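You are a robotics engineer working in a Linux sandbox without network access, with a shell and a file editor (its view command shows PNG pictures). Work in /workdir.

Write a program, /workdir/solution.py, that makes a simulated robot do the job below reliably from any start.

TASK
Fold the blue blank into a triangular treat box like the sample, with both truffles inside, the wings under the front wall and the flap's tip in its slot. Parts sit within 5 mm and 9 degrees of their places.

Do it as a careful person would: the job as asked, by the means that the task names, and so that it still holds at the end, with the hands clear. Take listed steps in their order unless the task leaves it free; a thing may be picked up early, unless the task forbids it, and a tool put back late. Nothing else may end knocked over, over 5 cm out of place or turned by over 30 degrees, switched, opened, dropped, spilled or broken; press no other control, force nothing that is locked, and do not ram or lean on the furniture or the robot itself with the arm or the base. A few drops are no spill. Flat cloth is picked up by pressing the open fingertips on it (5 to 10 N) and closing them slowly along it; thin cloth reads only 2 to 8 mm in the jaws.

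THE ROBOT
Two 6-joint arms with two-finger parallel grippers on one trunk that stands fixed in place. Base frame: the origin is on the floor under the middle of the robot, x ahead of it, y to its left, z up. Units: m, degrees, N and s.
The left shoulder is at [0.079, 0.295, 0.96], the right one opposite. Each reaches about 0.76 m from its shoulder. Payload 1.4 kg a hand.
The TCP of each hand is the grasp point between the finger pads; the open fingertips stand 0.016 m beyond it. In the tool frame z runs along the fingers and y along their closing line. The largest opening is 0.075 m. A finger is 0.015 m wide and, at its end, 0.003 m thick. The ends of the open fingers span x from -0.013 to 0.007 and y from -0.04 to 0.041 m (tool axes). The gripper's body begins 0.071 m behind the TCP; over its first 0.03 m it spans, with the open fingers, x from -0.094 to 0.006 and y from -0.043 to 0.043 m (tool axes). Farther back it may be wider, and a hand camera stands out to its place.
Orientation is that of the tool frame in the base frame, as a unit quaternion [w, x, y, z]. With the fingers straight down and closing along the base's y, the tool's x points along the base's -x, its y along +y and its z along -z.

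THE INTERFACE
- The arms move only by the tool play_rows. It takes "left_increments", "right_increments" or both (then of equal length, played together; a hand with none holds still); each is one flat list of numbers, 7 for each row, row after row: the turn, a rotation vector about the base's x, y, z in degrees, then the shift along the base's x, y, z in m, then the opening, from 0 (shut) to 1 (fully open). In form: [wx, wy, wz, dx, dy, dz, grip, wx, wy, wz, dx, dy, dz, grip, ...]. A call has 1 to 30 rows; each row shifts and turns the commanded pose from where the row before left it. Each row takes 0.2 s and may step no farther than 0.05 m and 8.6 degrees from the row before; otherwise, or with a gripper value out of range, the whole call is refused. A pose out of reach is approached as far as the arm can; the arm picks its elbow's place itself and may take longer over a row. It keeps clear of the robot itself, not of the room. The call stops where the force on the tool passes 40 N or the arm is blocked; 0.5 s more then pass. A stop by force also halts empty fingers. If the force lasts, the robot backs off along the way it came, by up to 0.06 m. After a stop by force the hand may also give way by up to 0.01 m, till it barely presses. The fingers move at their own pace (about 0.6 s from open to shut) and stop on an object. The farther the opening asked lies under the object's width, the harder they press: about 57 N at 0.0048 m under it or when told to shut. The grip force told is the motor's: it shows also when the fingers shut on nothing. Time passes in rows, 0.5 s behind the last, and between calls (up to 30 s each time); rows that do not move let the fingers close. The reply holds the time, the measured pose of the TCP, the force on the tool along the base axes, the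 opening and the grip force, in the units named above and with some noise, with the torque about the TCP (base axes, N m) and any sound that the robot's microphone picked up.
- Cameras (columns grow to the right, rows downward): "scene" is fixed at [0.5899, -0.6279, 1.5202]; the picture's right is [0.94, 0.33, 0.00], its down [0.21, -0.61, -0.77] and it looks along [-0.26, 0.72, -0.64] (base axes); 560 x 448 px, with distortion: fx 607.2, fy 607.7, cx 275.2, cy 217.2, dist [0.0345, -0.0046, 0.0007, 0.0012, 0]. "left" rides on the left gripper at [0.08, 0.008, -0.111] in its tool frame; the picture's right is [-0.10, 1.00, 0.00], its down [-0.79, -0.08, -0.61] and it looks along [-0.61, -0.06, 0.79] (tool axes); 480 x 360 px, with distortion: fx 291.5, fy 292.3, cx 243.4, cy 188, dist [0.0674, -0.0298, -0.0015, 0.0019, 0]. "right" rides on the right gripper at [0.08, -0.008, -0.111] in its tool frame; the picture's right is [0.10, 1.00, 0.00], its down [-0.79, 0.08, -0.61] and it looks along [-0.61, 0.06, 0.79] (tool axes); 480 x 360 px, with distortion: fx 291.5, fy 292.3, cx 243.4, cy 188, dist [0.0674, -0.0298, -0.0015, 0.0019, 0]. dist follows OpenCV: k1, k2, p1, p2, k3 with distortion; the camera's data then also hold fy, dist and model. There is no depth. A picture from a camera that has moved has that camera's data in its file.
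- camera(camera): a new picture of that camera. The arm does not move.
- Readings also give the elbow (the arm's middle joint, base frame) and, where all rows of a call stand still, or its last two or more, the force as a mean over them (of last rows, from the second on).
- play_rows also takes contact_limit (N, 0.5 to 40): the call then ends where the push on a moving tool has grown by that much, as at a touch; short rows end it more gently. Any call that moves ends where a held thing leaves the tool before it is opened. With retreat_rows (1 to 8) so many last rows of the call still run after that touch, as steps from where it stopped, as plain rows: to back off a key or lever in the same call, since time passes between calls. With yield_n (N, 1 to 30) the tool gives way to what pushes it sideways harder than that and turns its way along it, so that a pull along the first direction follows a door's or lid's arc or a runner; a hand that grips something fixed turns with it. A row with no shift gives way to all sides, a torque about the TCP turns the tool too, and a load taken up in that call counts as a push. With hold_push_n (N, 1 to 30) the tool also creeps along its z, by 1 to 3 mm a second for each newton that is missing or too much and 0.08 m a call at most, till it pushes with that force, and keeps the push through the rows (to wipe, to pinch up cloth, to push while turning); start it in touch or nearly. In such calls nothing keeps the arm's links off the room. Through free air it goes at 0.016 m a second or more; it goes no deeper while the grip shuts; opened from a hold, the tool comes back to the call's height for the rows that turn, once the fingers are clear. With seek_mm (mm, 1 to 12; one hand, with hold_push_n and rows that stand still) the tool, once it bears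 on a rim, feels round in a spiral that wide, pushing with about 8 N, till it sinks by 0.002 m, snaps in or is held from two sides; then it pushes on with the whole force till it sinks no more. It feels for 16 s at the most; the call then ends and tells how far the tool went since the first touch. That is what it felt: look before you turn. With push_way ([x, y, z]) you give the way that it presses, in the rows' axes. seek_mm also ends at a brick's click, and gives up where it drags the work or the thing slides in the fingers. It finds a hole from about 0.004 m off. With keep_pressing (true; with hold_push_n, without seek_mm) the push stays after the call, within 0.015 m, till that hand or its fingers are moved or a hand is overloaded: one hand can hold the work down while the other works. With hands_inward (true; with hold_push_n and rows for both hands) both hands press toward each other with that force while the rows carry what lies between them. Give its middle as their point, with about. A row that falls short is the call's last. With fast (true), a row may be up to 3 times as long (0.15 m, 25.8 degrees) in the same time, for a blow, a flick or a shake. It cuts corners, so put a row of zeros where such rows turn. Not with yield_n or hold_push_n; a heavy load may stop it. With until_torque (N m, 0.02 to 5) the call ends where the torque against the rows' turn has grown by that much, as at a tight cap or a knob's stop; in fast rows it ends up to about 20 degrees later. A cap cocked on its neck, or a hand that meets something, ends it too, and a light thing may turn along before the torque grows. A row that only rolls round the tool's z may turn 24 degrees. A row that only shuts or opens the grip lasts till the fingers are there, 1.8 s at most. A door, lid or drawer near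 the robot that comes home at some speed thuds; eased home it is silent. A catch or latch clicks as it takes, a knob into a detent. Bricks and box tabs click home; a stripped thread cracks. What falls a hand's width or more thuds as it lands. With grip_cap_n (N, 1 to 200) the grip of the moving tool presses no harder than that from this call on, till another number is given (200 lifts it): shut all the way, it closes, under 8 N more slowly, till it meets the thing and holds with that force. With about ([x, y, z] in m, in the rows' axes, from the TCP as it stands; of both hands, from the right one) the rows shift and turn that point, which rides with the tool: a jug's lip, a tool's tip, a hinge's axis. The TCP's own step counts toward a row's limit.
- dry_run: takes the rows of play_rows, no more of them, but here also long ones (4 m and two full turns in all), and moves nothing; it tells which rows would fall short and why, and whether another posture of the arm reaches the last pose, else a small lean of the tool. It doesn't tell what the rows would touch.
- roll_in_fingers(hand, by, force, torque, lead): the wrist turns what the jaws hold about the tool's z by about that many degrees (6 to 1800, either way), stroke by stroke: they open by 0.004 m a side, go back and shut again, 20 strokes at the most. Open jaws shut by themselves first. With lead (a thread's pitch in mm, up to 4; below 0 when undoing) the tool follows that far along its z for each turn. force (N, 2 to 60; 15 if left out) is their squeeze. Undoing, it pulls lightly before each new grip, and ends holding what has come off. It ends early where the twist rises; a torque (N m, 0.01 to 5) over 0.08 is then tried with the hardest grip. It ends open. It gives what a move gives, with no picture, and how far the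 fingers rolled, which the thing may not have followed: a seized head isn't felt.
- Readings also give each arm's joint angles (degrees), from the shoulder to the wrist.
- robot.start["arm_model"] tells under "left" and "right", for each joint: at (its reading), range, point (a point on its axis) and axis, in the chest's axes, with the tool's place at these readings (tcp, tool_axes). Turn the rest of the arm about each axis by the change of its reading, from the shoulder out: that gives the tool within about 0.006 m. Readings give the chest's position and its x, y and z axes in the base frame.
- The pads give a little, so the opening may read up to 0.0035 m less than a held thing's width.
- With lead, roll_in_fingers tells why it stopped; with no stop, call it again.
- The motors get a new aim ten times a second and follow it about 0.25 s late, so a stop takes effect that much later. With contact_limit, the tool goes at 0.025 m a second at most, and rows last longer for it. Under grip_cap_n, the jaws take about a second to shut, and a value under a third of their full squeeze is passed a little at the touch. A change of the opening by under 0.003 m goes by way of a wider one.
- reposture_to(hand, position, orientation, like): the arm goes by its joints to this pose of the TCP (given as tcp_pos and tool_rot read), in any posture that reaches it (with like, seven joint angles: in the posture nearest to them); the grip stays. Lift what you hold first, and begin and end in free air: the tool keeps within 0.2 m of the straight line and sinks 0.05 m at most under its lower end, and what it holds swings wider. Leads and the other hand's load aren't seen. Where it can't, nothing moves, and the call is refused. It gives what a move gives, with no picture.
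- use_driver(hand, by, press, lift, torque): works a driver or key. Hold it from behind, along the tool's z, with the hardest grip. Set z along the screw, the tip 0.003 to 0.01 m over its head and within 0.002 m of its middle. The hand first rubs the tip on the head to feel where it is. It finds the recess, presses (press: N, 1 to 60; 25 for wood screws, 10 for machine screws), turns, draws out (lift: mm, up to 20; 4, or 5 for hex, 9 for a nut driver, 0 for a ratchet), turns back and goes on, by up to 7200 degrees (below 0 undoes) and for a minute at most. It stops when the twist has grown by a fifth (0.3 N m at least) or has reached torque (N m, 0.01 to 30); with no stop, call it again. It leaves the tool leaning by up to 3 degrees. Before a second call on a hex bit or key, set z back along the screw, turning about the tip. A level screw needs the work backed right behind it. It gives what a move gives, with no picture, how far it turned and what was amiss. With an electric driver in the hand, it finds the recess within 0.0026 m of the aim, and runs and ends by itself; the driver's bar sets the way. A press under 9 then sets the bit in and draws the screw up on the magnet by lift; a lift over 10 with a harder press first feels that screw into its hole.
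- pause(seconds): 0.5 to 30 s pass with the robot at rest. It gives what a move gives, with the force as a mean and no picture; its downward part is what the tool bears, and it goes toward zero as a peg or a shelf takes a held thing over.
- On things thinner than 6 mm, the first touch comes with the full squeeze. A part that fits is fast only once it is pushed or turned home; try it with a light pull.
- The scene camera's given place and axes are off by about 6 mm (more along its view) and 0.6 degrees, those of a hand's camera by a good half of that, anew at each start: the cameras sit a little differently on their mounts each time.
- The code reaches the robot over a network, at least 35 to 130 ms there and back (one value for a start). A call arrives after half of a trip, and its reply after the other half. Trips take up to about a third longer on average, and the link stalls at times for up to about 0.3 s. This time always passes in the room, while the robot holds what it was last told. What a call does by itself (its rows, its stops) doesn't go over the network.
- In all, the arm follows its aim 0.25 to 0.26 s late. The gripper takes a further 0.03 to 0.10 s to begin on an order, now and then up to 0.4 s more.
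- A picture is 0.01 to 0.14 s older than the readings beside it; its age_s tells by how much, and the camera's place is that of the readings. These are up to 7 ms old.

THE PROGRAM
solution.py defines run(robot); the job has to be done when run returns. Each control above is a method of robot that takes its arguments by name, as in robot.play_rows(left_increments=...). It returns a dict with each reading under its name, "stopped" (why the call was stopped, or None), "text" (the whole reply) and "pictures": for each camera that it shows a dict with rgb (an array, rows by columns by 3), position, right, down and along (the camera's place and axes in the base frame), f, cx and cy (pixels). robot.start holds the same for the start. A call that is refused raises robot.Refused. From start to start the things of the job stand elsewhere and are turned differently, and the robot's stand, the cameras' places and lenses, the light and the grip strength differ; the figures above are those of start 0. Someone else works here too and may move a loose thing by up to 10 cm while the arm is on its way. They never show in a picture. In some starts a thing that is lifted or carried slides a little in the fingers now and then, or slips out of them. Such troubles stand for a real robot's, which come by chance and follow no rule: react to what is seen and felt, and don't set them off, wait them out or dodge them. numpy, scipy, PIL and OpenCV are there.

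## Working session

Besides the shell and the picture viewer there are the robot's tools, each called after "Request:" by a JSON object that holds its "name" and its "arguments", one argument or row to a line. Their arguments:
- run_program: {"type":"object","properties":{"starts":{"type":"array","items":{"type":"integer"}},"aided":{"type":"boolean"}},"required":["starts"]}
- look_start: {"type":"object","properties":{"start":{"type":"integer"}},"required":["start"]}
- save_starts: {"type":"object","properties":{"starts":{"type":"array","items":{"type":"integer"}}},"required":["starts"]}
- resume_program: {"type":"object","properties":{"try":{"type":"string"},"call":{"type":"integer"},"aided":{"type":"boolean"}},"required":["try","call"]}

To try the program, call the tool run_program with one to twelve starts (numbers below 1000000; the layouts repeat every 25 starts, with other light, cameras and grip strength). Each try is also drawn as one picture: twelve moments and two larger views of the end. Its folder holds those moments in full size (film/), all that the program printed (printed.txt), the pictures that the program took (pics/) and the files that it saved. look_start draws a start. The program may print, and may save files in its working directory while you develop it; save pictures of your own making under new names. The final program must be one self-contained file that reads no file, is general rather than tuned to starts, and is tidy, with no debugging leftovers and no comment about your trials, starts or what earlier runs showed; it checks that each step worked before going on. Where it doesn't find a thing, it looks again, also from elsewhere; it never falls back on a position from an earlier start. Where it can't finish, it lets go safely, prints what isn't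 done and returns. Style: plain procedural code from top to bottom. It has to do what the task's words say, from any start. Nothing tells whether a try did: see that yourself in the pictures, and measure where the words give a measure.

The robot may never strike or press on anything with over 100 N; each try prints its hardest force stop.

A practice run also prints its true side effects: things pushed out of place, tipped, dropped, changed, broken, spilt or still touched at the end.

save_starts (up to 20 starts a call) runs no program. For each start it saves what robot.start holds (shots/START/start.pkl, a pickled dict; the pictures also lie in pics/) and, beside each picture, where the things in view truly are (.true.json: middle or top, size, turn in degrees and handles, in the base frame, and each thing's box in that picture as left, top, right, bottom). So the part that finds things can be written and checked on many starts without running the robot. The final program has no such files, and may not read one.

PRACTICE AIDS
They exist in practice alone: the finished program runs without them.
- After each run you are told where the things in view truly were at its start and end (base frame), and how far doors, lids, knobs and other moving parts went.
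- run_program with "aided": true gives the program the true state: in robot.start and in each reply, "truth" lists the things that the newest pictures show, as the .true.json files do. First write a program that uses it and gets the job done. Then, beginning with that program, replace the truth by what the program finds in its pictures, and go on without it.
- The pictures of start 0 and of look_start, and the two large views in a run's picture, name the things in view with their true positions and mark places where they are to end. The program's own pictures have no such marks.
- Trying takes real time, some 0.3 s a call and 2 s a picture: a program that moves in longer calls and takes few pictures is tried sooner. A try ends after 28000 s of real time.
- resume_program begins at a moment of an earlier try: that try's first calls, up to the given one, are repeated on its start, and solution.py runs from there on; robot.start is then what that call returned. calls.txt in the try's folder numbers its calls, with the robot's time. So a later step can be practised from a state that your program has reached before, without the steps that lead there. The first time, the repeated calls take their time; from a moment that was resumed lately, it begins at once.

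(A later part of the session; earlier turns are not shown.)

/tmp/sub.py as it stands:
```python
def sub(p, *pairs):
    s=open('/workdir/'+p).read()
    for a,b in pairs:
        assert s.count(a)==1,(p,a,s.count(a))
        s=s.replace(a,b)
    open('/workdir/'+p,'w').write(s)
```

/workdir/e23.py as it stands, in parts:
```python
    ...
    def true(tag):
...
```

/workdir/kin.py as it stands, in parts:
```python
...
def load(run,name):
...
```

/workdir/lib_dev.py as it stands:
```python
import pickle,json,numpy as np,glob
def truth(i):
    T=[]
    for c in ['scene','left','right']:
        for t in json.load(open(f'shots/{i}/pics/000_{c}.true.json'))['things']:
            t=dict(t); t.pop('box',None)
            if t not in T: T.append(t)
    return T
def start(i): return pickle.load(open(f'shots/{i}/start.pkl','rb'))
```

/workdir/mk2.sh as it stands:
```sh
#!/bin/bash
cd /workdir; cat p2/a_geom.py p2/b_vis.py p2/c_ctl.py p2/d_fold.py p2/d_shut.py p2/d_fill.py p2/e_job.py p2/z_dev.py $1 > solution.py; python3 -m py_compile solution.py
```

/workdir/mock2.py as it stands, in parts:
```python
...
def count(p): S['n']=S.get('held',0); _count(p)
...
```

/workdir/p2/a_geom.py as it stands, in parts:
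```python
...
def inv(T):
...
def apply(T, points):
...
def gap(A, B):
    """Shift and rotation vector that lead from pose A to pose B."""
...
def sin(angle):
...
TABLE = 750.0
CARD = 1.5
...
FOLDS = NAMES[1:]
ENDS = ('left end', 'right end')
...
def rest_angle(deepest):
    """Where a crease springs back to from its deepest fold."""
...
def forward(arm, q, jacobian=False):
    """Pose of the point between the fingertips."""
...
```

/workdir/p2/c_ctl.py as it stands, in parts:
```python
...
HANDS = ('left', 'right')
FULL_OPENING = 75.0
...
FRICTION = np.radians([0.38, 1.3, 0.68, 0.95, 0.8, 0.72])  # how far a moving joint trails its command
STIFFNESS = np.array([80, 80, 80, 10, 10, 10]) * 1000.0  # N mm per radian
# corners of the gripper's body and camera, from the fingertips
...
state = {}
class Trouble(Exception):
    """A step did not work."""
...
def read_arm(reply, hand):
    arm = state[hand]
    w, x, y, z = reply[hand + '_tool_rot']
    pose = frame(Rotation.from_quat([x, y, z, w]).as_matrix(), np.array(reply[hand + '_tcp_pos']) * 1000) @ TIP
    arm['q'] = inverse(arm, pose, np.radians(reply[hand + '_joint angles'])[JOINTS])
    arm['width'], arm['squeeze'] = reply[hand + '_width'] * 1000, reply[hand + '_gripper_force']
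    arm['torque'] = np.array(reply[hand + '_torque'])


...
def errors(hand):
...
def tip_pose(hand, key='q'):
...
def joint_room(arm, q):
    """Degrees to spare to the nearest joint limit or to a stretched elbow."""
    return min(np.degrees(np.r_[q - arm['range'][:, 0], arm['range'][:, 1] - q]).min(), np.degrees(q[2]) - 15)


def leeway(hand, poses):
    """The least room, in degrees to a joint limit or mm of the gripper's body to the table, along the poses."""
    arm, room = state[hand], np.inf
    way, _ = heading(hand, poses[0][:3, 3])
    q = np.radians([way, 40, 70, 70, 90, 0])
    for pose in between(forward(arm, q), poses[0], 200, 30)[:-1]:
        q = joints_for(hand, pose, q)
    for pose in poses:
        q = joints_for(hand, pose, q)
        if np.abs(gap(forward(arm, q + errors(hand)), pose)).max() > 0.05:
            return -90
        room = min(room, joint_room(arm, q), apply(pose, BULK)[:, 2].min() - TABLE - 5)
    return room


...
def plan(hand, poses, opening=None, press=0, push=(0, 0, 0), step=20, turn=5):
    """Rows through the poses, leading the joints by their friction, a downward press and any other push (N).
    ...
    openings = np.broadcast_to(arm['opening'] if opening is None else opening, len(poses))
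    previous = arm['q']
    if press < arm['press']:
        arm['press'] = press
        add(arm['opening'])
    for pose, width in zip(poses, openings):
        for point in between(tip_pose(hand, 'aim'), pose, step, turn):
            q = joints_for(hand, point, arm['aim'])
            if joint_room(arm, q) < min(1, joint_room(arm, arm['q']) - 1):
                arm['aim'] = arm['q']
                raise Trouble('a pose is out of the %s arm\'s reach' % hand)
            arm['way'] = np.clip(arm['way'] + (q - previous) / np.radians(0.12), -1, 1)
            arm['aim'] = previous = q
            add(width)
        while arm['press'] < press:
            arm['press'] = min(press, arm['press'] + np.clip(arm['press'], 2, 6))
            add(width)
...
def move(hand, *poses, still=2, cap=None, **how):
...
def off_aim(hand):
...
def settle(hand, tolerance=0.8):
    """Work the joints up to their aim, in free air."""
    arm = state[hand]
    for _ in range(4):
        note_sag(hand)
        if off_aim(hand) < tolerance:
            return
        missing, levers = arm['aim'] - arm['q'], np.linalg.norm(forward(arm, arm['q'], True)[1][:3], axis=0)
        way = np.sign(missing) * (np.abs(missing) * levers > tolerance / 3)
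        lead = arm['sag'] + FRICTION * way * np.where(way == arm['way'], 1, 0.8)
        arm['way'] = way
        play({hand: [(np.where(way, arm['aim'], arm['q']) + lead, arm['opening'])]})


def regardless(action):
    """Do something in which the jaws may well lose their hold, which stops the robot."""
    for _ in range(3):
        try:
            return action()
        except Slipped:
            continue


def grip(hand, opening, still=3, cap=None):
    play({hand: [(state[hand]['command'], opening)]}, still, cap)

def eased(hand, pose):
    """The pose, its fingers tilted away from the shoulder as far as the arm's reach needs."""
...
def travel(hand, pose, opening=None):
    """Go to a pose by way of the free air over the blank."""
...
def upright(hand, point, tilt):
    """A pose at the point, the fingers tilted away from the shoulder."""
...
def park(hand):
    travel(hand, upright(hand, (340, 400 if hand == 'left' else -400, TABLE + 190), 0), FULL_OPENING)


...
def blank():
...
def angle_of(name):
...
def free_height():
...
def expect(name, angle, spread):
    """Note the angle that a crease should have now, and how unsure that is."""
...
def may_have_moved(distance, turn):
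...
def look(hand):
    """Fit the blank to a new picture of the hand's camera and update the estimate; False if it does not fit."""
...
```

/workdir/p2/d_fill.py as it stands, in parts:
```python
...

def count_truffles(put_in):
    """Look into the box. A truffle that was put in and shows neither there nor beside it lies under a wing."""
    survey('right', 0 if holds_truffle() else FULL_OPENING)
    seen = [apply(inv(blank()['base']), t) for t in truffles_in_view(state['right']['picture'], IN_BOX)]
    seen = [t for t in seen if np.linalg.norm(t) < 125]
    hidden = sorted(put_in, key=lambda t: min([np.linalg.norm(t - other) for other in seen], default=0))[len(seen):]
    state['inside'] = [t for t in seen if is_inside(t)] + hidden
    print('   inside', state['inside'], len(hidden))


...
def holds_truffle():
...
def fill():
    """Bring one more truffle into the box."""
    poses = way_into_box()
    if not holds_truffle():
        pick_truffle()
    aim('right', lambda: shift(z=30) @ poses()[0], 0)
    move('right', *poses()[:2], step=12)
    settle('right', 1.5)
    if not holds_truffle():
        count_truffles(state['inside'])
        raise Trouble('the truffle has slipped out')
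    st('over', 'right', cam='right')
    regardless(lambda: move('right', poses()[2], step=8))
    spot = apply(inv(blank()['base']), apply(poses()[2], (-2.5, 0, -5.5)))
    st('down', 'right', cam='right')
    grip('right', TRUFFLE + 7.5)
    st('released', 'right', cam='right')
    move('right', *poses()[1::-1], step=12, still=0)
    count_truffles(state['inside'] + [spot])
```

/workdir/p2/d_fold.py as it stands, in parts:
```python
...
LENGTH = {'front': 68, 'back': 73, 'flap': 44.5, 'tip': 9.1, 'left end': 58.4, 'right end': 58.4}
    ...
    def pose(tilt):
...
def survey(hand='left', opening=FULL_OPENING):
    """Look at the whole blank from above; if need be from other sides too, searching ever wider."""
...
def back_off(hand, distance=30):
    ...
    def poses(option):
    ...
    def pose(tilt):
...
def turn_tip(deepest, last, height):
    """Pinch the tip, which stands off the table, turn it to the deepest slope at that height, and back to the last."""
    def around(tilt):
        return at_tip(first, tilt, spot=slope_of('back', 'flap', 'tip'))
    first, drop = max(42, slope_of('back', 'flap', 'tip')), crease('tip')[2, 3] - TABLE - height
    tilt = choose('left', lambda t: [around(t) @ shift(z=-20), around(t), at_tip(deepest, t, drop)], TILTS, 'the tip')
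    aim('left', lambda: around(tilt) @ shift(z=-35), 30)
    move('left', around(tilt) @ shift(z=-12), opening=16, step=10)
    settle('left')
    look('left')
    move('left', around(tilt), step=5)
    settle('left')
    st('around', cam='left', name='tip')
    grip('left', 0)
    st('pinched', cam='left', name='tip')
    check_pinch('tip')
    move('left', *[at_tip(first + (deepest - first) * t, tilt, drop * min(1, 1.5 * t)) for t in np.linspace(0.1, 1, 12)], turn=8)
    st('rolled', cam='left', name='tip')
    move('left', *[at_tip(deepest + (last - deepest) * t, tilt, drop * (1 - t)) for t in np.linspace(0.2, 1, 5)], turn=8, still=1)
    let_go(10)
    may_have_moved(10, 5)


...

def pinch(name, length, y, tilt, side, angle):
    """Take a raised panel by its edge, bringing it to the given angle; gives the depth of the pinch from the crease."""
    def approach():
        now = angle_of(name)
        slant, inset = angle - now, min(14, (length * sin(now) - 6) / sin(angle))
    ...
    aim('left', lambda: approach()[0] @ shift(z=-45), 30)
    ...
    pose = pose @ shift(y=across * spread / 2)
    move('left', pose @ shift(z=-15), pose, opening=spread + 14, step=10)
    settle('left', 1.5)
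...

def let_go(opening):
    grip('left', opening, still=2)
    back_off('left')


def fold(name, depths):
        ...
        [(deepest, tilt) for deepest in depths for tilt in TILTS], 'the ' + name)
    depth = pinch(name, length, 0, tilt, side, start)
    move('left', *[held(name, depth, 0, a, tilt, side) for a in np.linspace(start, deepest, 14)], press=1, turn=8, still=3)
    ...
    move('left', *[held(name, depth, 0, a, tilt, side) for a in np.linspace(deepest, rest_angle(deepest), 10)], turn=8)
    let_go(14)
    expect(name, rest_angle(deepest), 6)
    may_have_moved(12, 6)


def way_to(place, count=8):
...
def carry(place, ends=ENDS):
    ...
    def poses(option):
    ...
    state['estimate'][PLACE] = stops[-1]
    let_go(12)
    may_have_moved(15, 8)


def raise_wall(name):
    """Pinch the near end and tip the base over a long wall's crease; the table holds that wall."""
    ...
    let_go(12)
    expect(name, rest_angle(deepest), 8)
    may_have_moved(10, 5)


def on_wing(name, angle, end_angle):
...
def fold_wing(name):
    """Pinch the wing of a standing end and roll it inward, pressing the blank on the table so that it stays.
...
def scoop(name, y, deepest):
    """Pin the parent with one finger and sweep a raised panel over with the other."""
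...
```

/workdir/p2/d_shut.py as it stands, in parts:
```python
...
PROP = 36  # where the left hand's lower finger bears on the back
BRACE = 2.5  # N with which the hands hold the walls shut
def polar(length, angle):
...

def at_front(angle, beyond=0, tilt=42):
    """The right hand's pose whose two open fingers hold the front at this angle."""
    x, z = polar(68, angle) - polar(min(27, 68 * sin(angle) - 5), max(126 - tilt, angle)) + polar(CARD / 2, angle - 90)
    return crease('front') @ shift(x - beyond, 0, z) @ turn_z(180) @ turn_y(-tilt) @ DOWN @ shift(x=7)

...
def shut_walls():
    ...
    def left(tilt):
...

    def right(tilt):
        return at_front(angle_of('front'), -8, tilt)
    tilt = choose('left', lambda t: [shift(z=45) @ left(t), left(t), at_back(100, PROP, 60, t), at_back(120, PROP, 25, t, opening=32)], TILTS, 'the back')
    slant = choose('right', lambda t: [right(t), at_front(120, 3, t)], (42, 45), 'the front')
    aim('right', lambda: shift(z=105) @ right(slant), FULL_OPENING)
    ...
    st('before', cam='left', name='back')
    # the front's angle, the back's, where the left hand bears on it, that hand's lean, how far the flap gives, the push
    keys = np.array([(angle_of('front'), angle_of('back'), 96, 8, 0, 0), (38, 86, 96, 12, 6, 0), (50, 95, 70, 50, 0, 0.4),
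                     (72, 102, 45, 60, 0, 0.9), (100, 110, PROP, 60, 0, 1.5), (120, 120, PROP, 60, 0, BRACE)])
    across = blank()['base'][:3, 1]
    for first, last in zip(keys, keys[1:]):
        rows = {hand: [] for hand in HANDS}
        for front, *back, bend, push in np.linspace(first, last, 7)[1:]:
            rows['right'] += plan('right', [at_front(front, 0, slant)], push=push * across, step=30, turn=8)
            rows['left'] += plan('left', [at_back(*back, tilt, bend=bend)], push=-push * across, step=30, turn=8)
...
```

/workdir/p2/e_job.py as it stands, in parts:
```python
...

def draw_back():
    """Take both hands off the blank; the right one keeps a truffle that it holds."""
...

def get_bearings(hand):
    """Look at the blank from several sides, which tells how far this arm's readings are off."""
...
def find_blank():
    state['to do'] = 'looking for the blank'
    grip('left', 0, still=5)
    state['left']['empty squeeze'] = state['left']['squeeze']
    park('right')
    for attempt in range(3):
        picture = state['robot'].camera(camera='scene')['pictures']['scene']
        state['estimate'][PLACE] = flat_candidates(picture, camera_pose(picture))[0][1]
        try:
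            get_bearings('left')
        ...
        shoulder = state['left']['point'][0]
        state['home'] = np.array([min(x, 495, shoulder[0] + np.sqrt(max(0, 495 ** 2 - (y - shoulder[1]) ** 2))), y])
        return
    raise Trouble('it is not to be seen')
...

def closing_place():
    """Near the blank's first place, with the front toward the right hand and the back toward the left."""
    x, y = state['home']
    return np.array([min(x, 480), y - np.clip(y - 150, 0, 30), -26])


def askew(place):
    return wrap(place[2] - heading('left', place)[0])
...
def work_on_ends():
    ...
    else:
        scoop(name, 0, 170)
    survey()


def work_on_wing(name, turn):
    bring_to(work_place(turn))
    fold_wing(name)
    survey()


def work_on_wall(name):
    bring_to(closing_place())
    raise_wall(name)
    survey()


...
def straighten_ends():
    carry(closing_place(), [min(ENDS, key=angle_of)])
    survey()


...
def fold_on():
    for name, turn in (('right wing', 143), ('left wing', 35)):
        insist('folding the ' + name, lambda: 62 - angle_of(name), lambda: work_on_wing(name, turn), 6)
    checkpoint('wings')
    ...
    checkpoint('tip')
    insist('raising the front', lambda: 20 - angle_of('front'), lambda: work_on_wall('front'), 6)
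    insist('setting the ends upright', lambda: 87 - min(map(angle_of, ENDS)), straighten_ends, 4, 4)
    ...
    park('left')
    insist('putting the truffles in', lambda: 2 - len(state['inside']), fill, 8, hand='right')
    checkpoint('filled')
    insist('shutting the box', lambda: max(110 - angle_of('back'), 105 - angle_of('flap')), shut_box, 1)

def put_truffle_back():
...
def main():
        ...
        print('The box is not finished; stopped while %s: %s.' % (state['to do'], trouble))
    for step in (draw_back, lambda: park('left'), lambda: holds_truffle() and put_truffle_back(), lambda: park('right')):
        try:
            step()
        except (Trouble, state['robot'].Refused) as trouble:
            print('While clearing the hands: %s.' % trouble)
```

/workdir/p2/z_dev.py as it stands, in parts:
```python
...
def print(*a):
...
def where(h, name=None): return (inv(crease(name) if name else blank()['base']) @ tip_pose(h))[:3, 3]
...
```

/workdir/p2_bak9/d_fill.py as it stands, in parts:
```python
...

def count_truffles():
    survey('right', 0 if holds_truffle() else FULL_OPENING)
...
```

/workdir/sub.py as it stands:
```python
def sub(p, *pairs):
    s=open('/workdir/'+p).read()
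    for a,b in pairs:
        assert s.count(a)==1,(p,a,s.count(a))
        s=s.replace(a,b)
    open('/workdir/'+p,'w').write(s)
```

```bash
cd /workdir; cat mock2.py; cat kin.py | head -30; python - <<'E'
import json,glob,numpy as np
for i in range(25):
    T={}
    for f in glob.glob('shots/%d/pics/*.true.json'%i):
        d=json.load(open(f)); d=d if isinstance(d,list) else d.get('things',d)
        for t in d: T[t['name']]=t
    g=lambda n:(np.round(np.array(T[n]['centre'][:2])*1000).astype(int).tolist() if n in T else None)
    b=g('blue box blank'); print(i,b,'dish',g('truffle dish'),'dR',int(np.hypot(b[0]-60,b[1]+300)),'dL',int(np.hypot(b[0]-60,b[1]-300)))
E
```

```text
"""kinematic dry run of solution.py on the saved layouts: python mock2.py [starts]"""
import runpy,sys,numpy as np,io,contextlib
from lib_dev import *
g=runpy.run_path('solution.py'); G=g['run'].__globals__; S=G['state']
HULL=np.array([(x,y,z) for x in np.linspace(-98,2,6) for y in (-43,0,43) for z in (-86,-108,-130)]+[(x,y,z) for x in (40,70,96) for y in (-30,0,30) for z in (-115,-140)]
   +[(x,y,z) for x in (-80,-16) for y in (-30,30) for z in (-160,-190,-220)],float)
THINGS=[]; BUMP={}; G['FRICTION']*=0; G['STIFFNESS']*=1e9
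def bump(h,rows):
    import inspect
    step=[f.function for f in inspect.stack(0) if f.function not in('bump','play','move','travel','aim','grip','settle','back_off','let_go','pinch')][0]
    for q,w in rows:
        P=G['apply'](G['forward'](S[h],q),np.vstack([HULL]+[[(x,s*(w/2+3+.33*k),-k) for s in(1,-1) for x in (2,-7-.73*k)] for k in (0,25,50,70)]))
        for n,T,half in THINGS:
            d=np.abs(G['apply'](T,P))-half; d=(np.linalg.norm(np.maximum(d,0),axis=1)+np.minimum(d.max(1),0)).min()
            if d<10: k=(step,n); BUMP[k]=min(BUMP.get(k,99),round(d))
def things(i):
    THINGS.clear(); BUMP.clear()
    for t in truth(i):
        if 'blank' in t['name'] or 'size' not in t or 'yaw' not in t: continue
        c=np.array(t['centre'])*1000; half=np.array(t['size'])*500
        if ' of the ' in t['name']: half=np.array([half.max()*.6]*3)
        if c[2]+half[2]>756 and c[0]<850 and -450<c[1]<650: THINGS.append((t['name'][:12] if 'mint' not in t['name'] else 'mint',G['inv'](G['shift'](*c)@G['turn_z'](t['yaw'])),half))
def play(rows_of,still=2,cap=0):
    G['DEV']['calls']+=1; S['sounds']='click' if cap==8 and rows_of['left'][-1][1]<29 else S['sounds']
    for h,rows in rows_of.items():
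        bump(h,rows)
        a=S[h]; a['command'],a['opening']=rows[-1]; a['q']=a['aim'].copy(); a['width']=a['opening']; a['squeeze']=9; a['torque']=np.zeros(3); a['width']+=10*(cap==5)
def look(h): S['doubt']={}; S[h]['seen']=True; S[h]['picture']=0; return True
G['loose_truffles']=lambda near,radius:[np.array([*(S['home']+d),764.]) for d in ((-60,-230),(-55,-280))]
G['truffles_in_view']=lambda p,h:[G['apply'](G['blank']()['base'],(u,0,11)) for u in (15,-15)[:S.get('n',0)]]
G['holds_truffle']=lambda:S['right']['opening']==0 and S.get('held')==S.get('n',0)+1
_pick=G['pick_truffle']; _count=G['count_truffles']
def pick(): S['held']=S.get('n',0)+1; _pick()
def count(p): S['n']=S.get('held',0); _count(p)
G.update(pick_truffle=pick,count_truffles=count,check_pinch=lambda n:0,print=lambda *a,**k:None if str(a[0]).startswith('   ') else print('<<',*a,[f.name for f in __import__('traceback').extract_tb(sys.exc_info()[2])][-5:] if sys.exc_info()[2] else '',S['estimate'][12:15].round(),'>>',end=' '))
ch=G['choose']
def choose(h,f,o,what):
    r=ch(h,f,o,what)
    if what not in ('a pose','a view','the truffle') and (len(sys.argv)<3 or what in __import__('os').environ.get('W','').split(',')): print('%s:%s'%(what.replace('the ','')[:9],str(r).replace(' ','')),end=' ')
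    return r
G.update(play=play,look=look,checkpoint=lambda n:None,st=lambda *a,**k:None,choose=choose)
class R:
    Refused=RuntimeError
    def camera(s,camera): return {'pictures':s.start['pictures']}
for i in map(int,sys.argv[1:] or [17]):
    things(i); r=R(); r.start=start(i); S.clear(); G['DEV']['calls']=0; print('\n#',i,end=' ')
    try: g['run'](r); print('OK',G['DEV']['calls'],' '.join('%s/%s:%d'%(*k,v) for k,v in BUMP.items() if k[0]!='pick_truffle'),end='')
    except G['Trouble'] as e: print('TROUBLE',e,S['estimate'][12:15],[f.name+':'+f.line[:30] for f in __import__('traceback').extract_tb(e.__traceback__)[2:-1]],end='')
print()
import runpy,sys,pickle,glob,numpy as np
g=runpy.run_path('solution.py'); G=g['run'].__globals__; S=G['state']; globals().update(G)
def load(run,name):
    a,b=pickle.load(open(glob.glob('/workdir/runs/%s_*/ck_%s.pkl'%(run,name))[0],'rb')); S.update(a); G['DEV'].update(b)
def put(r,psi,head=-25):
    S['estimate'][:12]=0; p=S['left']['point'][0][:2]+r*np.array([cos(head),sin(head)]); S['estimate'][PLACE]=(*p,head+psi)
0 [469, 188] dish [441, -25] dR 636 dL 424
1 [524, 85] dish [511, -174] dR 602 dL 511
2 [497, 161] dish None dR 635 dL 458
3 [490, 89] dish [427, -179] dR 579 dL 478
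4 [534, 86] dish None dR 611 dL 520
5 [482, 144] dish [497, -127] dR 612 dL 449
6 [539, 97] dish [490, -123] dR 622 dL 520
7 [490, 87] dish [405, -152] dR 578 dL 479
8 [545, 135] dish [454, -130] dR 651 dL 512
9 [522, 7] dish [520, -238] dR 554 dL 547
10 [473, 157] dish [513, -81] dR 615 dL 437
11 [510, 149] dish None dR 635 dL 474
12 [557, 214] dish None dR 714 dL 504
13 [461, 222] dish [484, -16] dR 658 dL 408
14 [488, 209] dish [459, -17] dR 665 dL 437
15 [554, 160] dish [526, -131] dR 675 dL 513
16 [501, 81] dish [449, -130] dR 582 dL 492
17 [421, 110] dish [420, -185] dR 546 dL 407
18 [523, 42] dish [506, -250] dR 575 dL 530
19 [496, 51] dish [513, -184] dR 559 dL 502
20 [555, 146] dish [471, -119] dR 666 dL 518
21 [474, 194] dish None dR 644 dL 427
22 [480, 201] dish [493, -70] dR 653 dL 431
23 [483, 168] dish None dR 630 dL 443
24 [493, 107] dish None dR 594 dL 474
```

```bash
cd /workdir; cp -r p2 p2_bak10
python - <<'E'
from sub import sub
sub('p2/c_ctl.py',
("""    \"\"\"Degrees to spare to the nearest joint limit or to a stretched elbow.\"\"\"
    return min(np.degrees(np.r_[q - arm['range'][:, 0], arm['range'][:, 1] - q]).min(), np.degrees(q[2]) - 15)""",
"""    \"\"\"Degrees to spare to the nearest joint limit; twice as many are wanted to a stretched elbow.\"\"\"
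    return min(np.degrees(np.r_[q - arm['range'][:, 0], arm['range'][:, 1] - q]).min(), np.degrees(q[2]) / 2 - 11)


def reaches(hand, q, pose):
    return np.abs(gap(forward(state[hand], q + errors(hand)), pose)).max() < 0.05"""),
("""        if np.abs(gap(forward(arm, q + errors(hand)), pose)).max() > 0.05:
""","""        if not reaches(hand, q, pose):
"""),
("""            if joint_room(arm, q) < min(1, joint_room(arm, arm['q']) - 1):""","""            if not reaches(hand, q, point) or joint_room(arm, q) < min(1, joint_room(arm, arm['q']) - 1):"""),
("""    arm['torque'] = np.array(reply[hand + '_torque'])""","""    arm['force'], arm['torque'] = np.linalg.norm(reply[hand + '_ft_force']), np.array(reply[hand + '_torque'])"""),
("""    arm = state[hand]
    lag = arm['command'] - arm['q']
    arm['sag'] = np.where(np.abs(arm['way']) == 1, lag - arm['way'] * FRICTION, np.clip(arm['sag'], lag - FRICTION, lag + FRICTION))
""","""    arm = state[hand]
    lag = arm['command'] - arm['q']
    if arm['force'] < FREE_AIR:
        arm['sag'] = np.where(np.abs(arm['way']) == 1, lag - arm['way'] * FRICTION, np.clip(arm['sag'], lag - FRICTION, lag + FRICTION))
"""),
("""        if off_aim(hand) < tolerance:
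            return
""","""        if off_aim(hand) < tolerance or arm['force'] > FREE_AIR:
            return
"""),
("""STIFFNESS = np.array""","""FREE_AIR = 20  # N; the joints' friction alone reads less
STIFFNESS = np.array"""))
sub('p2/e_job.py',("""    return np.array([min(x, 480), y - np.clip(y - 150, 0, 30), -26])""","""    return np.array([np.clip(x - 35, min(x, 440), 480), y - np.clip(y - 150, 0, 30), -26])"""))
sub('p2/d_shut.py',
("""def at_front(angle, beyond=0, tilt=42):
    \"\"\"The right hand's pose whose two open fingers hold the front at this angle.\"\"\"
    x, z = polar(68, angle) - polar(min(27, 68 * sin(angle) - 5), max(126 - tilt, angle)) + polar(CARD / 2, angle - 90)
""","""def at_front(angle, overlap, tilt, beyond=0):
    \"\"\"The right hand's pose whose two open fingers hold the front at this angle, reaching overlap below its edge.\"\"\"
    x, z = polar(LENGTH['front'], angle) - polar(overlap, max(126 - tilt, angle)) + polar(CARD / 2, angle - 90)
"""),
("""    def right(tilt):
        return at_front(angle_of('front'), -8, tilt)
""","""    def right(tilt):
        return at_front(angle_of('front'), overlap, tilt, -8)
    overlap = min(27, LENGTH['front'] * sin(angle_of('front')) - 11)
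"""),
("at_front(120, 3, t)","at_front(120, 27, t, 3)"),
("""    # the front's angle, the back's, where the left hand bears on it, that hand's lean, how far the flap gives, the push
    keys = np.array([(angle_of('front'), angle_of('back'), 96, 8, 0, 0), (38, 86, 96, 12, 6, 0), (50, 95, 70, 50, 0, 0.4),
                     (72, 102, 45, 60, 0, 0.9), (100, 110, PROP, 60, 0, 1.5), (120, 120, PROP, 60, 0, BRACE)])
""","""    # the front's angle and overlap; the back's angle, where the left hand bears on it, its lean; the flap's give; the push
    keys = np.array([(angle_of('front'), overlap, angle_of('back'), 96, 8, 0, 0), (38, overlap, 86, 96, 12, 6, 0),
                     (50, overlap, 95, 70, 50, 0, 0.4), (72, 27, 102, 45, 60, 0, 0.9),
                     (100, 27, 110, PROP, 60, 0, 1.5), (120, 27, 120, PROP, 60, 0, BRACE)])
"""),
("""        for front, *back, bend, push in np.linspace(first, last, 7)[1:]:
            rows['right'] += plan('right', [at_front(front, 0, slant)],""","""        for front, overlap, *back, bend, push in np.linspace(first, last, 7)[1:]:
            rows['right'] += plan('right', [at_front(front, overlap, slant)],"""))
sub('mock2.py',("a['torque']=np.zeros(3);","a['torque']=np.zeros(3); a['force']=0;"))
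E
./mk2.sh e25.py; time python mock2.py $(seq 0 12) > m1.txt & cd /workdir; python mock2.py $(seq 13 24) > m2.txt; wait; cat m1.txt m2.txt | cut -c1-420
```

```text
# 0 << The box is shut with both truffles inside.  [440. 150. -26.] >> OK 212 lift/truffle dish:4 shut_walls/gold truffle:3 shut_walls/truffle dish:-3
# 1 << The box is shut with both truffles inside.  [460.  81. -26.] >> OK 209 
# 2 << The box is shut with both truffles inside.  [458. 150. -26.] >> OK 215 
# 3 << The box is shut with both truffles inside.  [458.  96. -26.] >> OK 205 raise_wall/finished sam:9 turn_tip/finished sam:6
# 4 << The box is shut with both truffles inside.  [460.  90. -26.] >> OK 205 
# 5 << The box is shut with both truffles inside.  [455. 147. -26.] >> OK 209 
# 6 << folding the ends: the right end is out of reach ['insist', 'work_on_ends', 'fold', 'choose', 'choose'] [535.  75.  48.] >> << The box is shut with both truffles inside.  [460.  84. -26.] >> OK 214 push_flat/truffle dish:5
# 7 << The box is shut with both truffles inside.  [458.  90. -26.] >> OK 205 
# 8 << The box is shut with both truffles inside.  [460. 126. -26.] >> OK 202 
# 9 << The box is shut with both truffles inside.  [440.   6. -26.] >> OK 240 
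# 10 << The box is shut with both truffles inside.  [443. 150. -26.] >> OK 209 
# 11 << The box is shut with both truffles inside.  [460. 150. -26.] >> OK 209 
# 12 << The box is shut with both truffles inside.  [460. 180. -26.] >> OK 222 

# 13 << The box is shut with both truffles inside.  [440. 195. -26.] >> OK 209 
# 14 << The box is shut with both truffles inside.  [458. 168. -26.] >> OK 209 shut_walls/truffle dish:0
# 15 << The box is shut with both truffles inside.  [460. 150. -26.] >> OK 209 
# 16 << The box is shut with both truffles inside.  [460.  66. -26.] >> OK 212 push_flat/truffle dish:-4
# 17 << The box is shut with both truffles inside.  [415. 105. -26.] >> OK 205 raise_wall/finished sam:4 turn_tip/finished sam:2
# 18 << The box is shut with both truffles inside.  [444.  36. -26.] >> OK 231 
# 19 << The box is shut with both truffles inside.  [455.  54. -26.] >> OK 212 
# 20 << The box is shut with both truffles inside.  [460. 150. -26.] >> OK 212 
# 21 << The box is shut with both truffles inside.  [446. 159. -26.] >> OK 212 
# 22 << The box is shut with both truffles inside.  [443. 180. -26.] >> OK 215 
# 23 << The box is shut with both truffles inside.  [449. 150. -26.] >> OK 212 
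# 24 << The box is shut with both truffles inside.  [449.  99. -26.] >> OK 205 
real	1m15.352s
user	1m14.798s
sys	0m0.096s
```

```bash
cd /workdir; sed -n '/CHECKPOINT wings/,/CHECKPOINT raised/p;/CHECKPOINT tip/,/CHECKPOINT front/p' runs/073_start6/log.txt | cut -c1-150; python -c "
import pickle
for s in (5,6,7,8,9,10): print(pickle.load(open('runs/073_start%d/ck_found.pkl'%s,'rb'))[0]['left']['empty squeeze'],end=' ')"; python - <<'E'
import cv2,numpy as np
ims=[cv2.imread('runs/073_start6/fit_%03d.jpg'%c) for c in (296,311,313,341)if __import__('os').path.exists('runs/073_start6/fit_%03d.jpg'%c)]
print(len(ims)); ims+= [ims[0]*0]*(4-len(ims))
cv2.imwrite('a.png',cv2.resize(np.vstack([np.hstack(ims[:2]),np.hstack(ims[2:])]),None,fx=.7,fy=.7,interpolation=cv2.INTER_AREA))
E
```

```text
CHECKPOINT wings 279
Ll 281 True 89/90 b2.0  j [-0.3 -2.5  1. ] [492  98  17] T 505 95 19  
  around 287 w 14.4 f 0.1 F [-1.1  0.5  1.3] tip [-2.7 -9.8 33.8] T 505 95 19 
  pinched 289 w 0.4 f 51.5 F [-0.8  1.   2.2] tip [ -3.1 -10.7  33.4] T 507 97 19 
Ll 294 True 209/209 b1.9  j [-0.6  5.8  0.6] [477  93 -26] T 491 91 -25 Lend=94 
Ll 296 True 132/132 b1.8  j [ 0.9 -0.4 -0.5] [477  93 -26] T 491 91 -25  
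  around 302 w 14.1 f 0.1 F [-3.9  2.2 -0.9] tip [  0.1 -11.8  30.5] T 485 92 -23 Lend=80
  pinched 304 w 0.0 f 40.3 F [-3.9  2.8 -0.4] tip [ -0.4 -11.5  30.9] T 485 92 -23 
  tipped (54, 8, 12, -1) 306 w 0.0 f 40.6 F [-7.1 -1.2  1.4] tip [-53.6  43.3  37. ] T 485 92 -23 
Ll 311 True 176/176 b1.8  j [4.5 2.3 1.5] [472  93 -25] T 485 92 -23  ERR Lend+13
Ll 313 True 138/138 b1.8 x2 j [ 0.5 -1.2 -1.4] [472  93 -25] T 485 92 -23  
  around 317 w 17.9 f 0.0 F [-0.8  0.2 -2.4] tip [  6.3 -11.6  30.5] T 483 87 -22 Lend=78
  pinched 319 w 0.0 f 40.3 F [-6.7  3.5  0.7] tip [ -1.3 -10.9  34.8] T 483 87 -22 
  tipped (54, 8, 12, -1) 321 w 0.0 f 40.1 F [-7.8 -1.   1.4] tip [-51.8  42.9  39.5] T 483 87 -22 
Ll 326 True 188/190 b1.7  j [-0.2  4.5  1.6] [469  90 -23] T 483 87 -22  
Ll 328 True 126/127 b1.7  j [ 0.7 -0.7 -0. ] [468  90 -23] T 483 87 -22  
  around 332 w 13.7 f 0.0 F [ 5.4 -3.8 -1.4] tip [  5.4 -11.9  31.2] T 483 87 -22 
  pinched 334 w 0.4 f 52.0 F [ 2.3 -2.6  0. ] tip [  5.8 -11.3  31.3] T 483 87 -22 
  tipped (54, 0, 12, -1) 336 w 0.4 f 52.1 F [-9.9 -1.1  1.5] tip [-46.   50.6  41.9] T 491 106 -22 t52 back=50 flap=2 Lend=99
Ll 341 True 193/193 b1.9  j [-0.2  7.   0.6] [466  85 -24] T 480 82 -22 back=22 Lend=94 ERR Lend-14
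CHECKPOINT raised 341
CHECKPOINT tip 401
Ll 403 True 114/115 b3.0  j [-0.8  2.5  0.2] [457  83 -24] T 473 81 -22  ERR Lend-14
  around 407 w 14.4 f 0.0 F [ 0.9 -0.9 -2.8] tip [  7.1 -11.4  30.9] T 475 81 -22 
  pinched 409 w 0.0 f 39.9 F [ 2.1 -0.4 -2.5] tip [ 6.1 -9.9 31.5] T 475 81 -22 
Ll 414 True 181/181 b2.4  j [ 9.3 21.9 -1.8] [463  83 -24] T 477 80 -23  ERR Lend-16
Ll 416 True 115/115 b2.2 x2 j [ 0.4 -1.1  1.7] [463  82 -24] T 477 80 -23  
  around 422 w 18.2 f 0.0 F [-4.5  1.9  1.1] tip [ -4.5 -10.7  31.4] T 477 76 -21 
  pinched 424 w 0.0 f 39.9 F [ 5.7 -1.6 -2.8] tip [  0.5 -12.9  32.6] T 477 76 -21 
  tipped (66, -8, 35, 1) 426 w 0.0 f 40.3 F [-4.   6.3  0.2] tip [-53.9 -40.2  62.1] T 474 69 -15 
Ll 431 True 176/177 b8.1 x2 j [ 2.6 17.5  0.3] [456  70 -18] T 474 69 -15  
Ll 433 True 125/125 b2.6  j [ 0.4  1.4 -2. ] [457  71 -17] T 474 69 -15  
  around 439 w 14.4 f 0.0 F [ 4.5 -1.  -2.5] tip [ -2.7 -11.9  33.4] T 474 69 -15 
  pinched 441 w 0.4 f 52.6 F [-4.1  2.3  0.5] tip [  0.3 -10.9  32.5] T 473 68 -16 
Ll 446 True 198/199 b2.3  j [-3.3  4.5 -0. ] [481  93 -27] T 497 90 -25  
Ll 448 True 107/110 b2.3  j [ 1.4 -1.1  1. ] [481  93 -27] T 497 90 -25  
  around 454 w 14.1 f 0.0 F [-4.4  1.8 -0.2] tip [ -2.5 -11.5  31.5] T 495 88 -24 Lend=88
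  pinched 456 w 0.0 f 52.4 F [-2.7  0.2  0.2] tip [ -2.1 -10.5  31.4] T 496 87 -24 Lend=92
  tipped (66, 0, 35, 1) 458 w 0.0 f 52.1 F [-4.9  7.7  3.3] tip [-45.2 -46.5  66.4] T 480 59 -26 t43 front=44 Lend=96
Ll 463 True 183/186 b2.0  j [-0.8 14.1 -1. ] [477  80 -25] T 491 78 -22 front=19 back=22 Lend=94 
CHECKPOINT front 463
45.6 30.3 43.9 40.7 37.9 43.1 4
```

View /workdir/a.png

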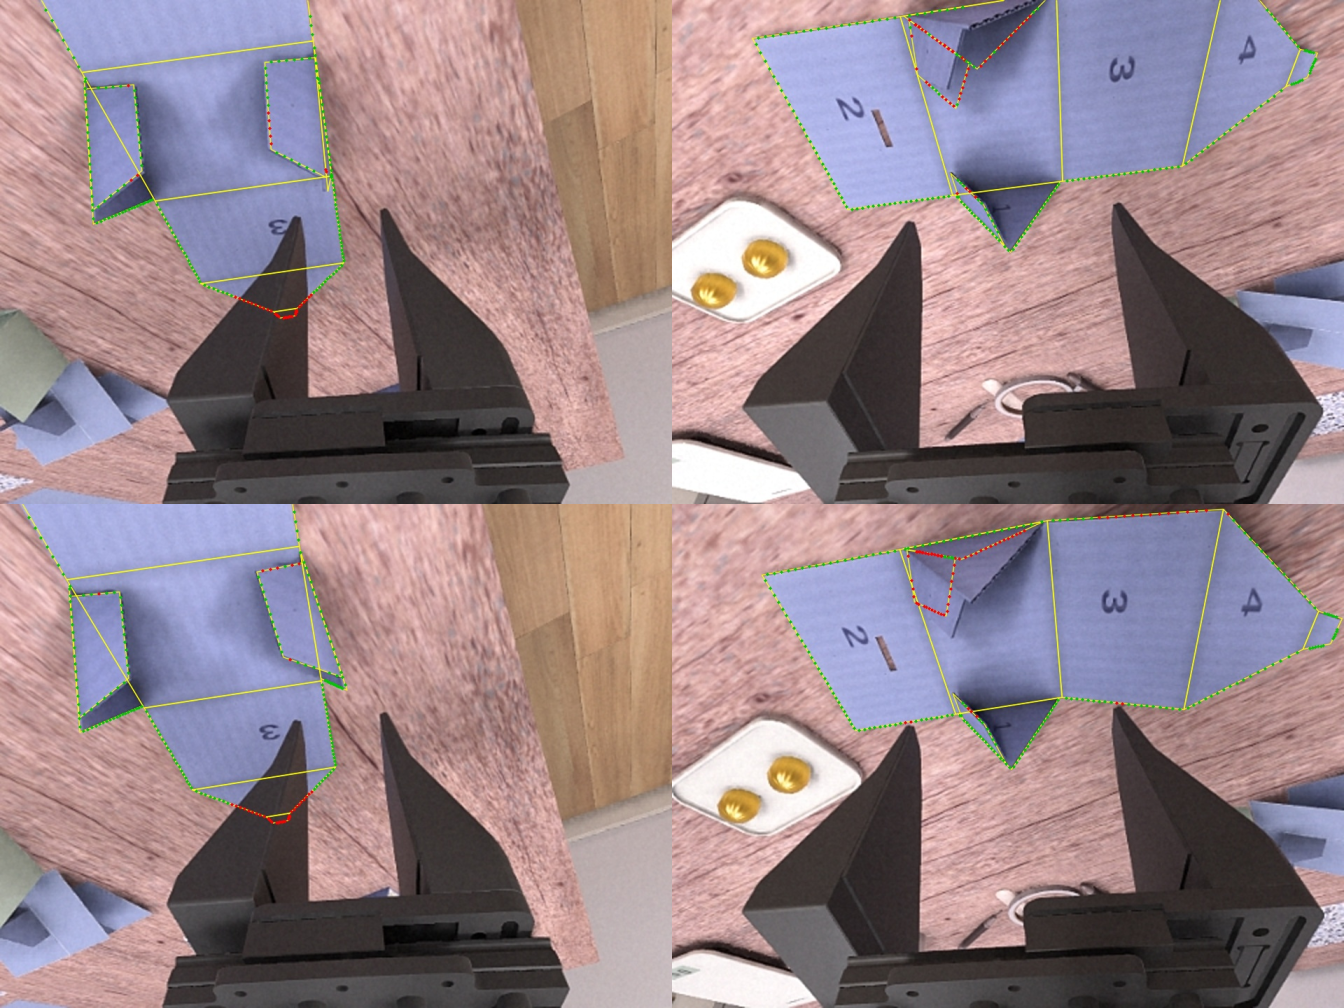

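```bash
cd /workdir; python - <<'E'
from sub import sub
sub('p2/d_fold.py',
("""    for _ in range(3):
        travel(hand, eased(hand, pose()), opening)
        if not look(hand):
            may_have_moved(30, 12)
            survey(hand, opening)
        elif np.linalg.norm(gap(tip_pose(hand), pose())[:3]) < 20:
            return
    raise Trouble('the blank does not stay in view')
""","""    for _ in range(3):
        travel(hand, eased(hand, pose()), opening)
        if not look(hand):
            break
        if np.linalg.norm(gap(tip_pose(hand), pose())[:3]) < 20:
            return
    raise Trouble('the blank is not where it was')
"""),
("def pinch(name, length, y, tilt, side, angle):","def pinch(name, length, y, tilt, side, angle, opening=24):"),
("opening=spread + 14, step=10)","opening=spread + opening, step=10)"),
("    depth = pinch(name, length, 0, tilt, side, start)","    depth = pinch(name, length, 0, tilt, side, start, 14)"),
("""def let_go(opening):
    grip('left', opening, still=2)
    back_off('left')
""","""def let_go(name, expected, spread):
    \"\"\"Release a pinched panel, and see from straight behind its edge where it has sprung to.\"\"\"
    grip('left', 14, still=2)
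    back_off('left', 40)
    expect(name, expected, spread)
    may_have_moved(15, 8)
    look('left')
"""),
("""    let_go(10)
    may_have_moved(10, 5)
""","""    grip('left', 10, still=2)
    back_off('left')
    may_have_moved(10, 5)
"""),
("""    let_go(14)
    expect(name, rest_angle(deepest), 6)
    may_have_moved(12, 6)
""","""    let_go(name, rest_angle(deepest), 6)
"""),
("""    let_go(12)
    may_have_moved(15, 8)
""","""    let_go(name, min(angle, max(angle_of(name), 90)), 8)
"""),
("""    let_go(12)
    expect(name, rest_angle(deepest), 8)
    may_have_moved(10, 5)
""","""    expect(name, rest_angle(deepest), 8)
    let_go('left end', 92, 8)
    state['doubt'][name] = 6
"""),
("""    let_go(14)
    expect(name, rest_angle(deepest) - 4, 8)
    state['doubt'][end] = 2
    may_have_moved(15, 10)
""","""    state['doubt'][end] = 3
    let_go(name, rest_angle(deepest) - 4, 12)
"""))
sub('p2/d_fill.py',
("""def count_truffles(put_in):""","def count_truffles():"),
("hidden = sorted(put_in,","hidden = sorted(state['inside'],"),
("""        count_truffles(state['inside'])
        raise""","        raise"),
("""    spot = apply(inv(blank()['base']), apply(poses()[2], (-2.5, 0, -5.5)))
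""","""    state['inside'].append(apply(inv(blank()['base']) @ poses()[2], (-2.5, 0, -5.5)))
"""),
("""    count_truffles(state['inside'] + [spot])
""",""))
s=open('p2/e_job.py').read()
a=s.index('def draw_back'); b=s.index('def get_bearings')
s=s[:a]+'''def draw_back(hand):
    """Take a hand off the blank; the right one keeps a truffle that it holds."""
    arm = state[hand]
    arm['aim'] = arm['q']
    if tip_pose(hand)[2, 3] < TABLE + free_height() - 10:
        move(hand, tip_pose(hand), opening=0 if hand == 'right' and holds_truffle() else min(FULL_OPENING, arm['width'] + 10))
        back_off(hand, 50)


def clear_hands(hands):
    """Draw both hands back and park the given ones; what fails is tried again after the other moves."""
    moves = [(draw_back, hand) for hand in HANDS] + [(park, hand) for hand in hands]
    for action, hand in moves:
        try:
            action(hand)
        except Trouble:
            if len(moves) < 10:
                moves.append((action, hand))


def insist(what, missing, step, tries=6, allowed=0, review=survey):
    """Repeat a step until the pictures show nothing missing; toward the last try a little is allowed."""
    state['to do'] = what
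    for attempt in range(tries):
        if missing() <= allowed * attempt / tries:
            return
        try:
            step()
            review()
            state['slack'] = 1
        except Trouble as trouble:
            print('%s: %s' % (what, trouble))
            state['slack'] = 0.4
            clear_hands(['left'] if review is count_truffles else ['right'])
            may_have_moved(30, 15)
            state['doubt'].update({name: max(6, state['doubt'].get(name, 0)) for name in FOLDS if name != 'tip'})
            review()
    if missing() > allowed:
        raise Trouble('it did not work in %d tries' % tries)


'''+s[b:]
open('p2/e_job.py','w').write(s)
sub('p2/e_job.py',
("""    grip('left', 0, still=5)
    state['left']['empty squeeze'] = state['left']['squeeze']
    park('right')
""","""    grip('left', 0)
    park('right')
    state['left']['empty squeeze'] = state['left']['squeeze']
"""),
("""        state['home'] = np.array([min(x, 495, shoulder[0] + np.sqrt(max(0, 495 ** 2 - (y - shoulder[1]) ** 2))), y])
""","""        state['home'] = np.array([min(x, shoulder[0] + np.sqrt(max(0, 495 ** 2 - (y - shoulder[1]) ** 2)), 495), y])
        state['closing place'] = np.array([min(state['home'][0], max(x - 35, 440), 480), y - np.clip(y - 170, 0, 25), -26])
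"""),
('''def closing_place():
    """Near the blank's first place, with the front toward the right hand and the back toward the left."""
    x, y = state['home']
    return np.array([np.clip(x - 35, min(x, 440), 480), y - np.clip(y - 150, 0, 30), -26])


''',''),
("""        scoop(name, 0, 170)
    survey()
""","""        scoop(name, 0, 170)
"""),
("""    fold_wing(name)
    survey()
""","""    fold_wing(name)
"""),
("""    raise_wall(name)
    survey()
""","""    raise_wall(name)
"""),
("""[min(ENDS, key=angle_of)])
    survey()
""","""[min(ENDS, key=angle_of)])
"""),
("""    park('right')
    survey()


def shut_box""","""    park('right')


def shut_box"""),
("""    park('right')
    survey()


def fold_box""","""    park('right')


def fold_box"""),
("lambda: 62 - angle_of(name), lambda: work_on_wing(name, turn), 6)","lambda: 72 - angle_of(name), lambda: work_on_wing(name, turn), 6, 12)"),
("lambda: 20 - angle_of('front'), lambda: work_on_wall('front'), 6)","lambda: 26 - angle_of('front'), lambda: work_on_wall('front'), 6, 10)"),
("fill, 8, hand='right')","fill, 8, review=count_truffles)"),
("shut_box, 1)","shut_box, 3)"),
("""    for step in (draw_back, lambda: park('left'), lambda: holds_truffle() and put_truffle_back(), lambda: park('right')):
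        try:
            step()
        except (Trouble, state['robot'].Refused) as trouble:
            print('While clearing the hands: %s.' % trouble)
""","""    if holds_truffle():
        clear_hands(['left'])
        put_truffle_back()
    clear_hands(HANDS)
"""))
s=open('p2/e_job.py').read().replace('closing_place()',"state['closing place']"); open('p2/e_job.py','w').write(s)
sub('p2/c_ctl.py',("""    travel(hand, upright(hand, (340, 400 if hand == 'left' else -400, TABLE + 190), 0), FULL_OPENING)""",
"""    travel(hand, upright(hand, (340, 400 if hand == 'left' else -400, TABLE + 190), 0))"""))
sub('mock2.py',("def count(p): S['n']=S.get('held',0); _count(p)","def count(): S['n']=S.get('held',0); _count()"))
E
grep -n "def work_on_tip" -A16 p2/e_job.py; grep -n "park(" p2/*.py
```

```text
129:def work_on_tip():
130-    """Bend the tip up, crease it flat, and ease it back if it then rests too far over."""
131-    bring_to(state['closing place'], 35, 15)
132-    if angle_of('tip') < 25:
133-        turn_tip(130, 90, 6)
134-        inspect_tip(65)
135-    elif angle_of('tip') < 90:
136-        scoop('tip', 0, 178)
137-        inspect_tip(95)
138-    else:
139-        square = slope_of('back', 'flap') + 89
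140-        turn_tip(square, square, crease('tip')[2, 3] - TABLE)
141-        inspect_tip(90)
142-
143-
144-def straighten_ends():
145-    carry(state['closing place'], [min(ENDS, key=angle_of)])
p2/c_ctl.py:233:def park(hand):
p2/e_job.py:56:    park('right')
p2/e_job.py:64:            park('left')
p2/e_job.py:150:    park('left')
p2/e_job.py:154:    park('right')
p2/e_job.py:159:    park('left')
p2/e_job.py:161:    park('right')
p2/e_job.py:185:    park('left')
```

```bash
cd /workdir; python - <<'E'
from sub import sub
sub('p2/e_job.py',("lambda: max(110 - angle_of('back'), 105 - angle_of('flap')), shut_box, 3)","lambda: 100 - angle_of('back'), shut_box, 3)"))
sub('p2/d_shut.py',("""    across = blank()['base'][:3, 1]
""","""    keys[:, 0] = np.maximum(keys[:, 0], keys[0, 0])
    across = blank()['base'][:3, 1]
"""))
E
./mk2.sh e25.py; python mock2.py 0 9 12 13 14 17 22 | cut -c1-300; cat digest.sh
```

```text
# 0 << The box is shut with both truffles inside.  [440. 170. -26.] >> OK 214 lift/truffle dish:4
# 9 << The box is shut with both truffles inside.  [458.   6. -26.] >> OK 228 
# 12 << The box is shut with both truffles inside.  [480. 185. -26.] >> OK 224 
# 13 << The box is shut with both truffles inside.  [440. 200. -26.] >> OK 211 
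# 14 << The box is shut with both truffles inside.  [458. 173. -26.] >> OK 211 shut_walls/truffle dish:5
# 17 << The box is shut with both truffles inside.  [415. 105. -26.] >> OK 207 raise_wall/finished sam:4 turn_tip/finished sam:2
# 22 << The box is shut with both truffles inside.  [443. 185. -26.] >> OK 217 
#!/bin/bash
# digest.sh run : troubles and key events per start
for d in /workdir/runs/$1*; do echo "== $(basename $d)"; grep -E 'False|ERR|STOP|^[a-zA-Z]+ .*: |CHECK|!!|inside' $d/log.txt | sed -E 's/CHECKPOINT /@/; s/stopped in row/row/; s/\(left hand\): the/L/; s/\(right hand\): the/R/; s/; the comman[a-z ]*/ /; s/ j \[[^]]*\]//; s/array//g; s/ +/ /g; s/the arm was //' | cut -c1-${2:-110} | awk '/^@/{printf "%s ",$0; next} {print ""; printf "%s ",$0}'; echo; done
```

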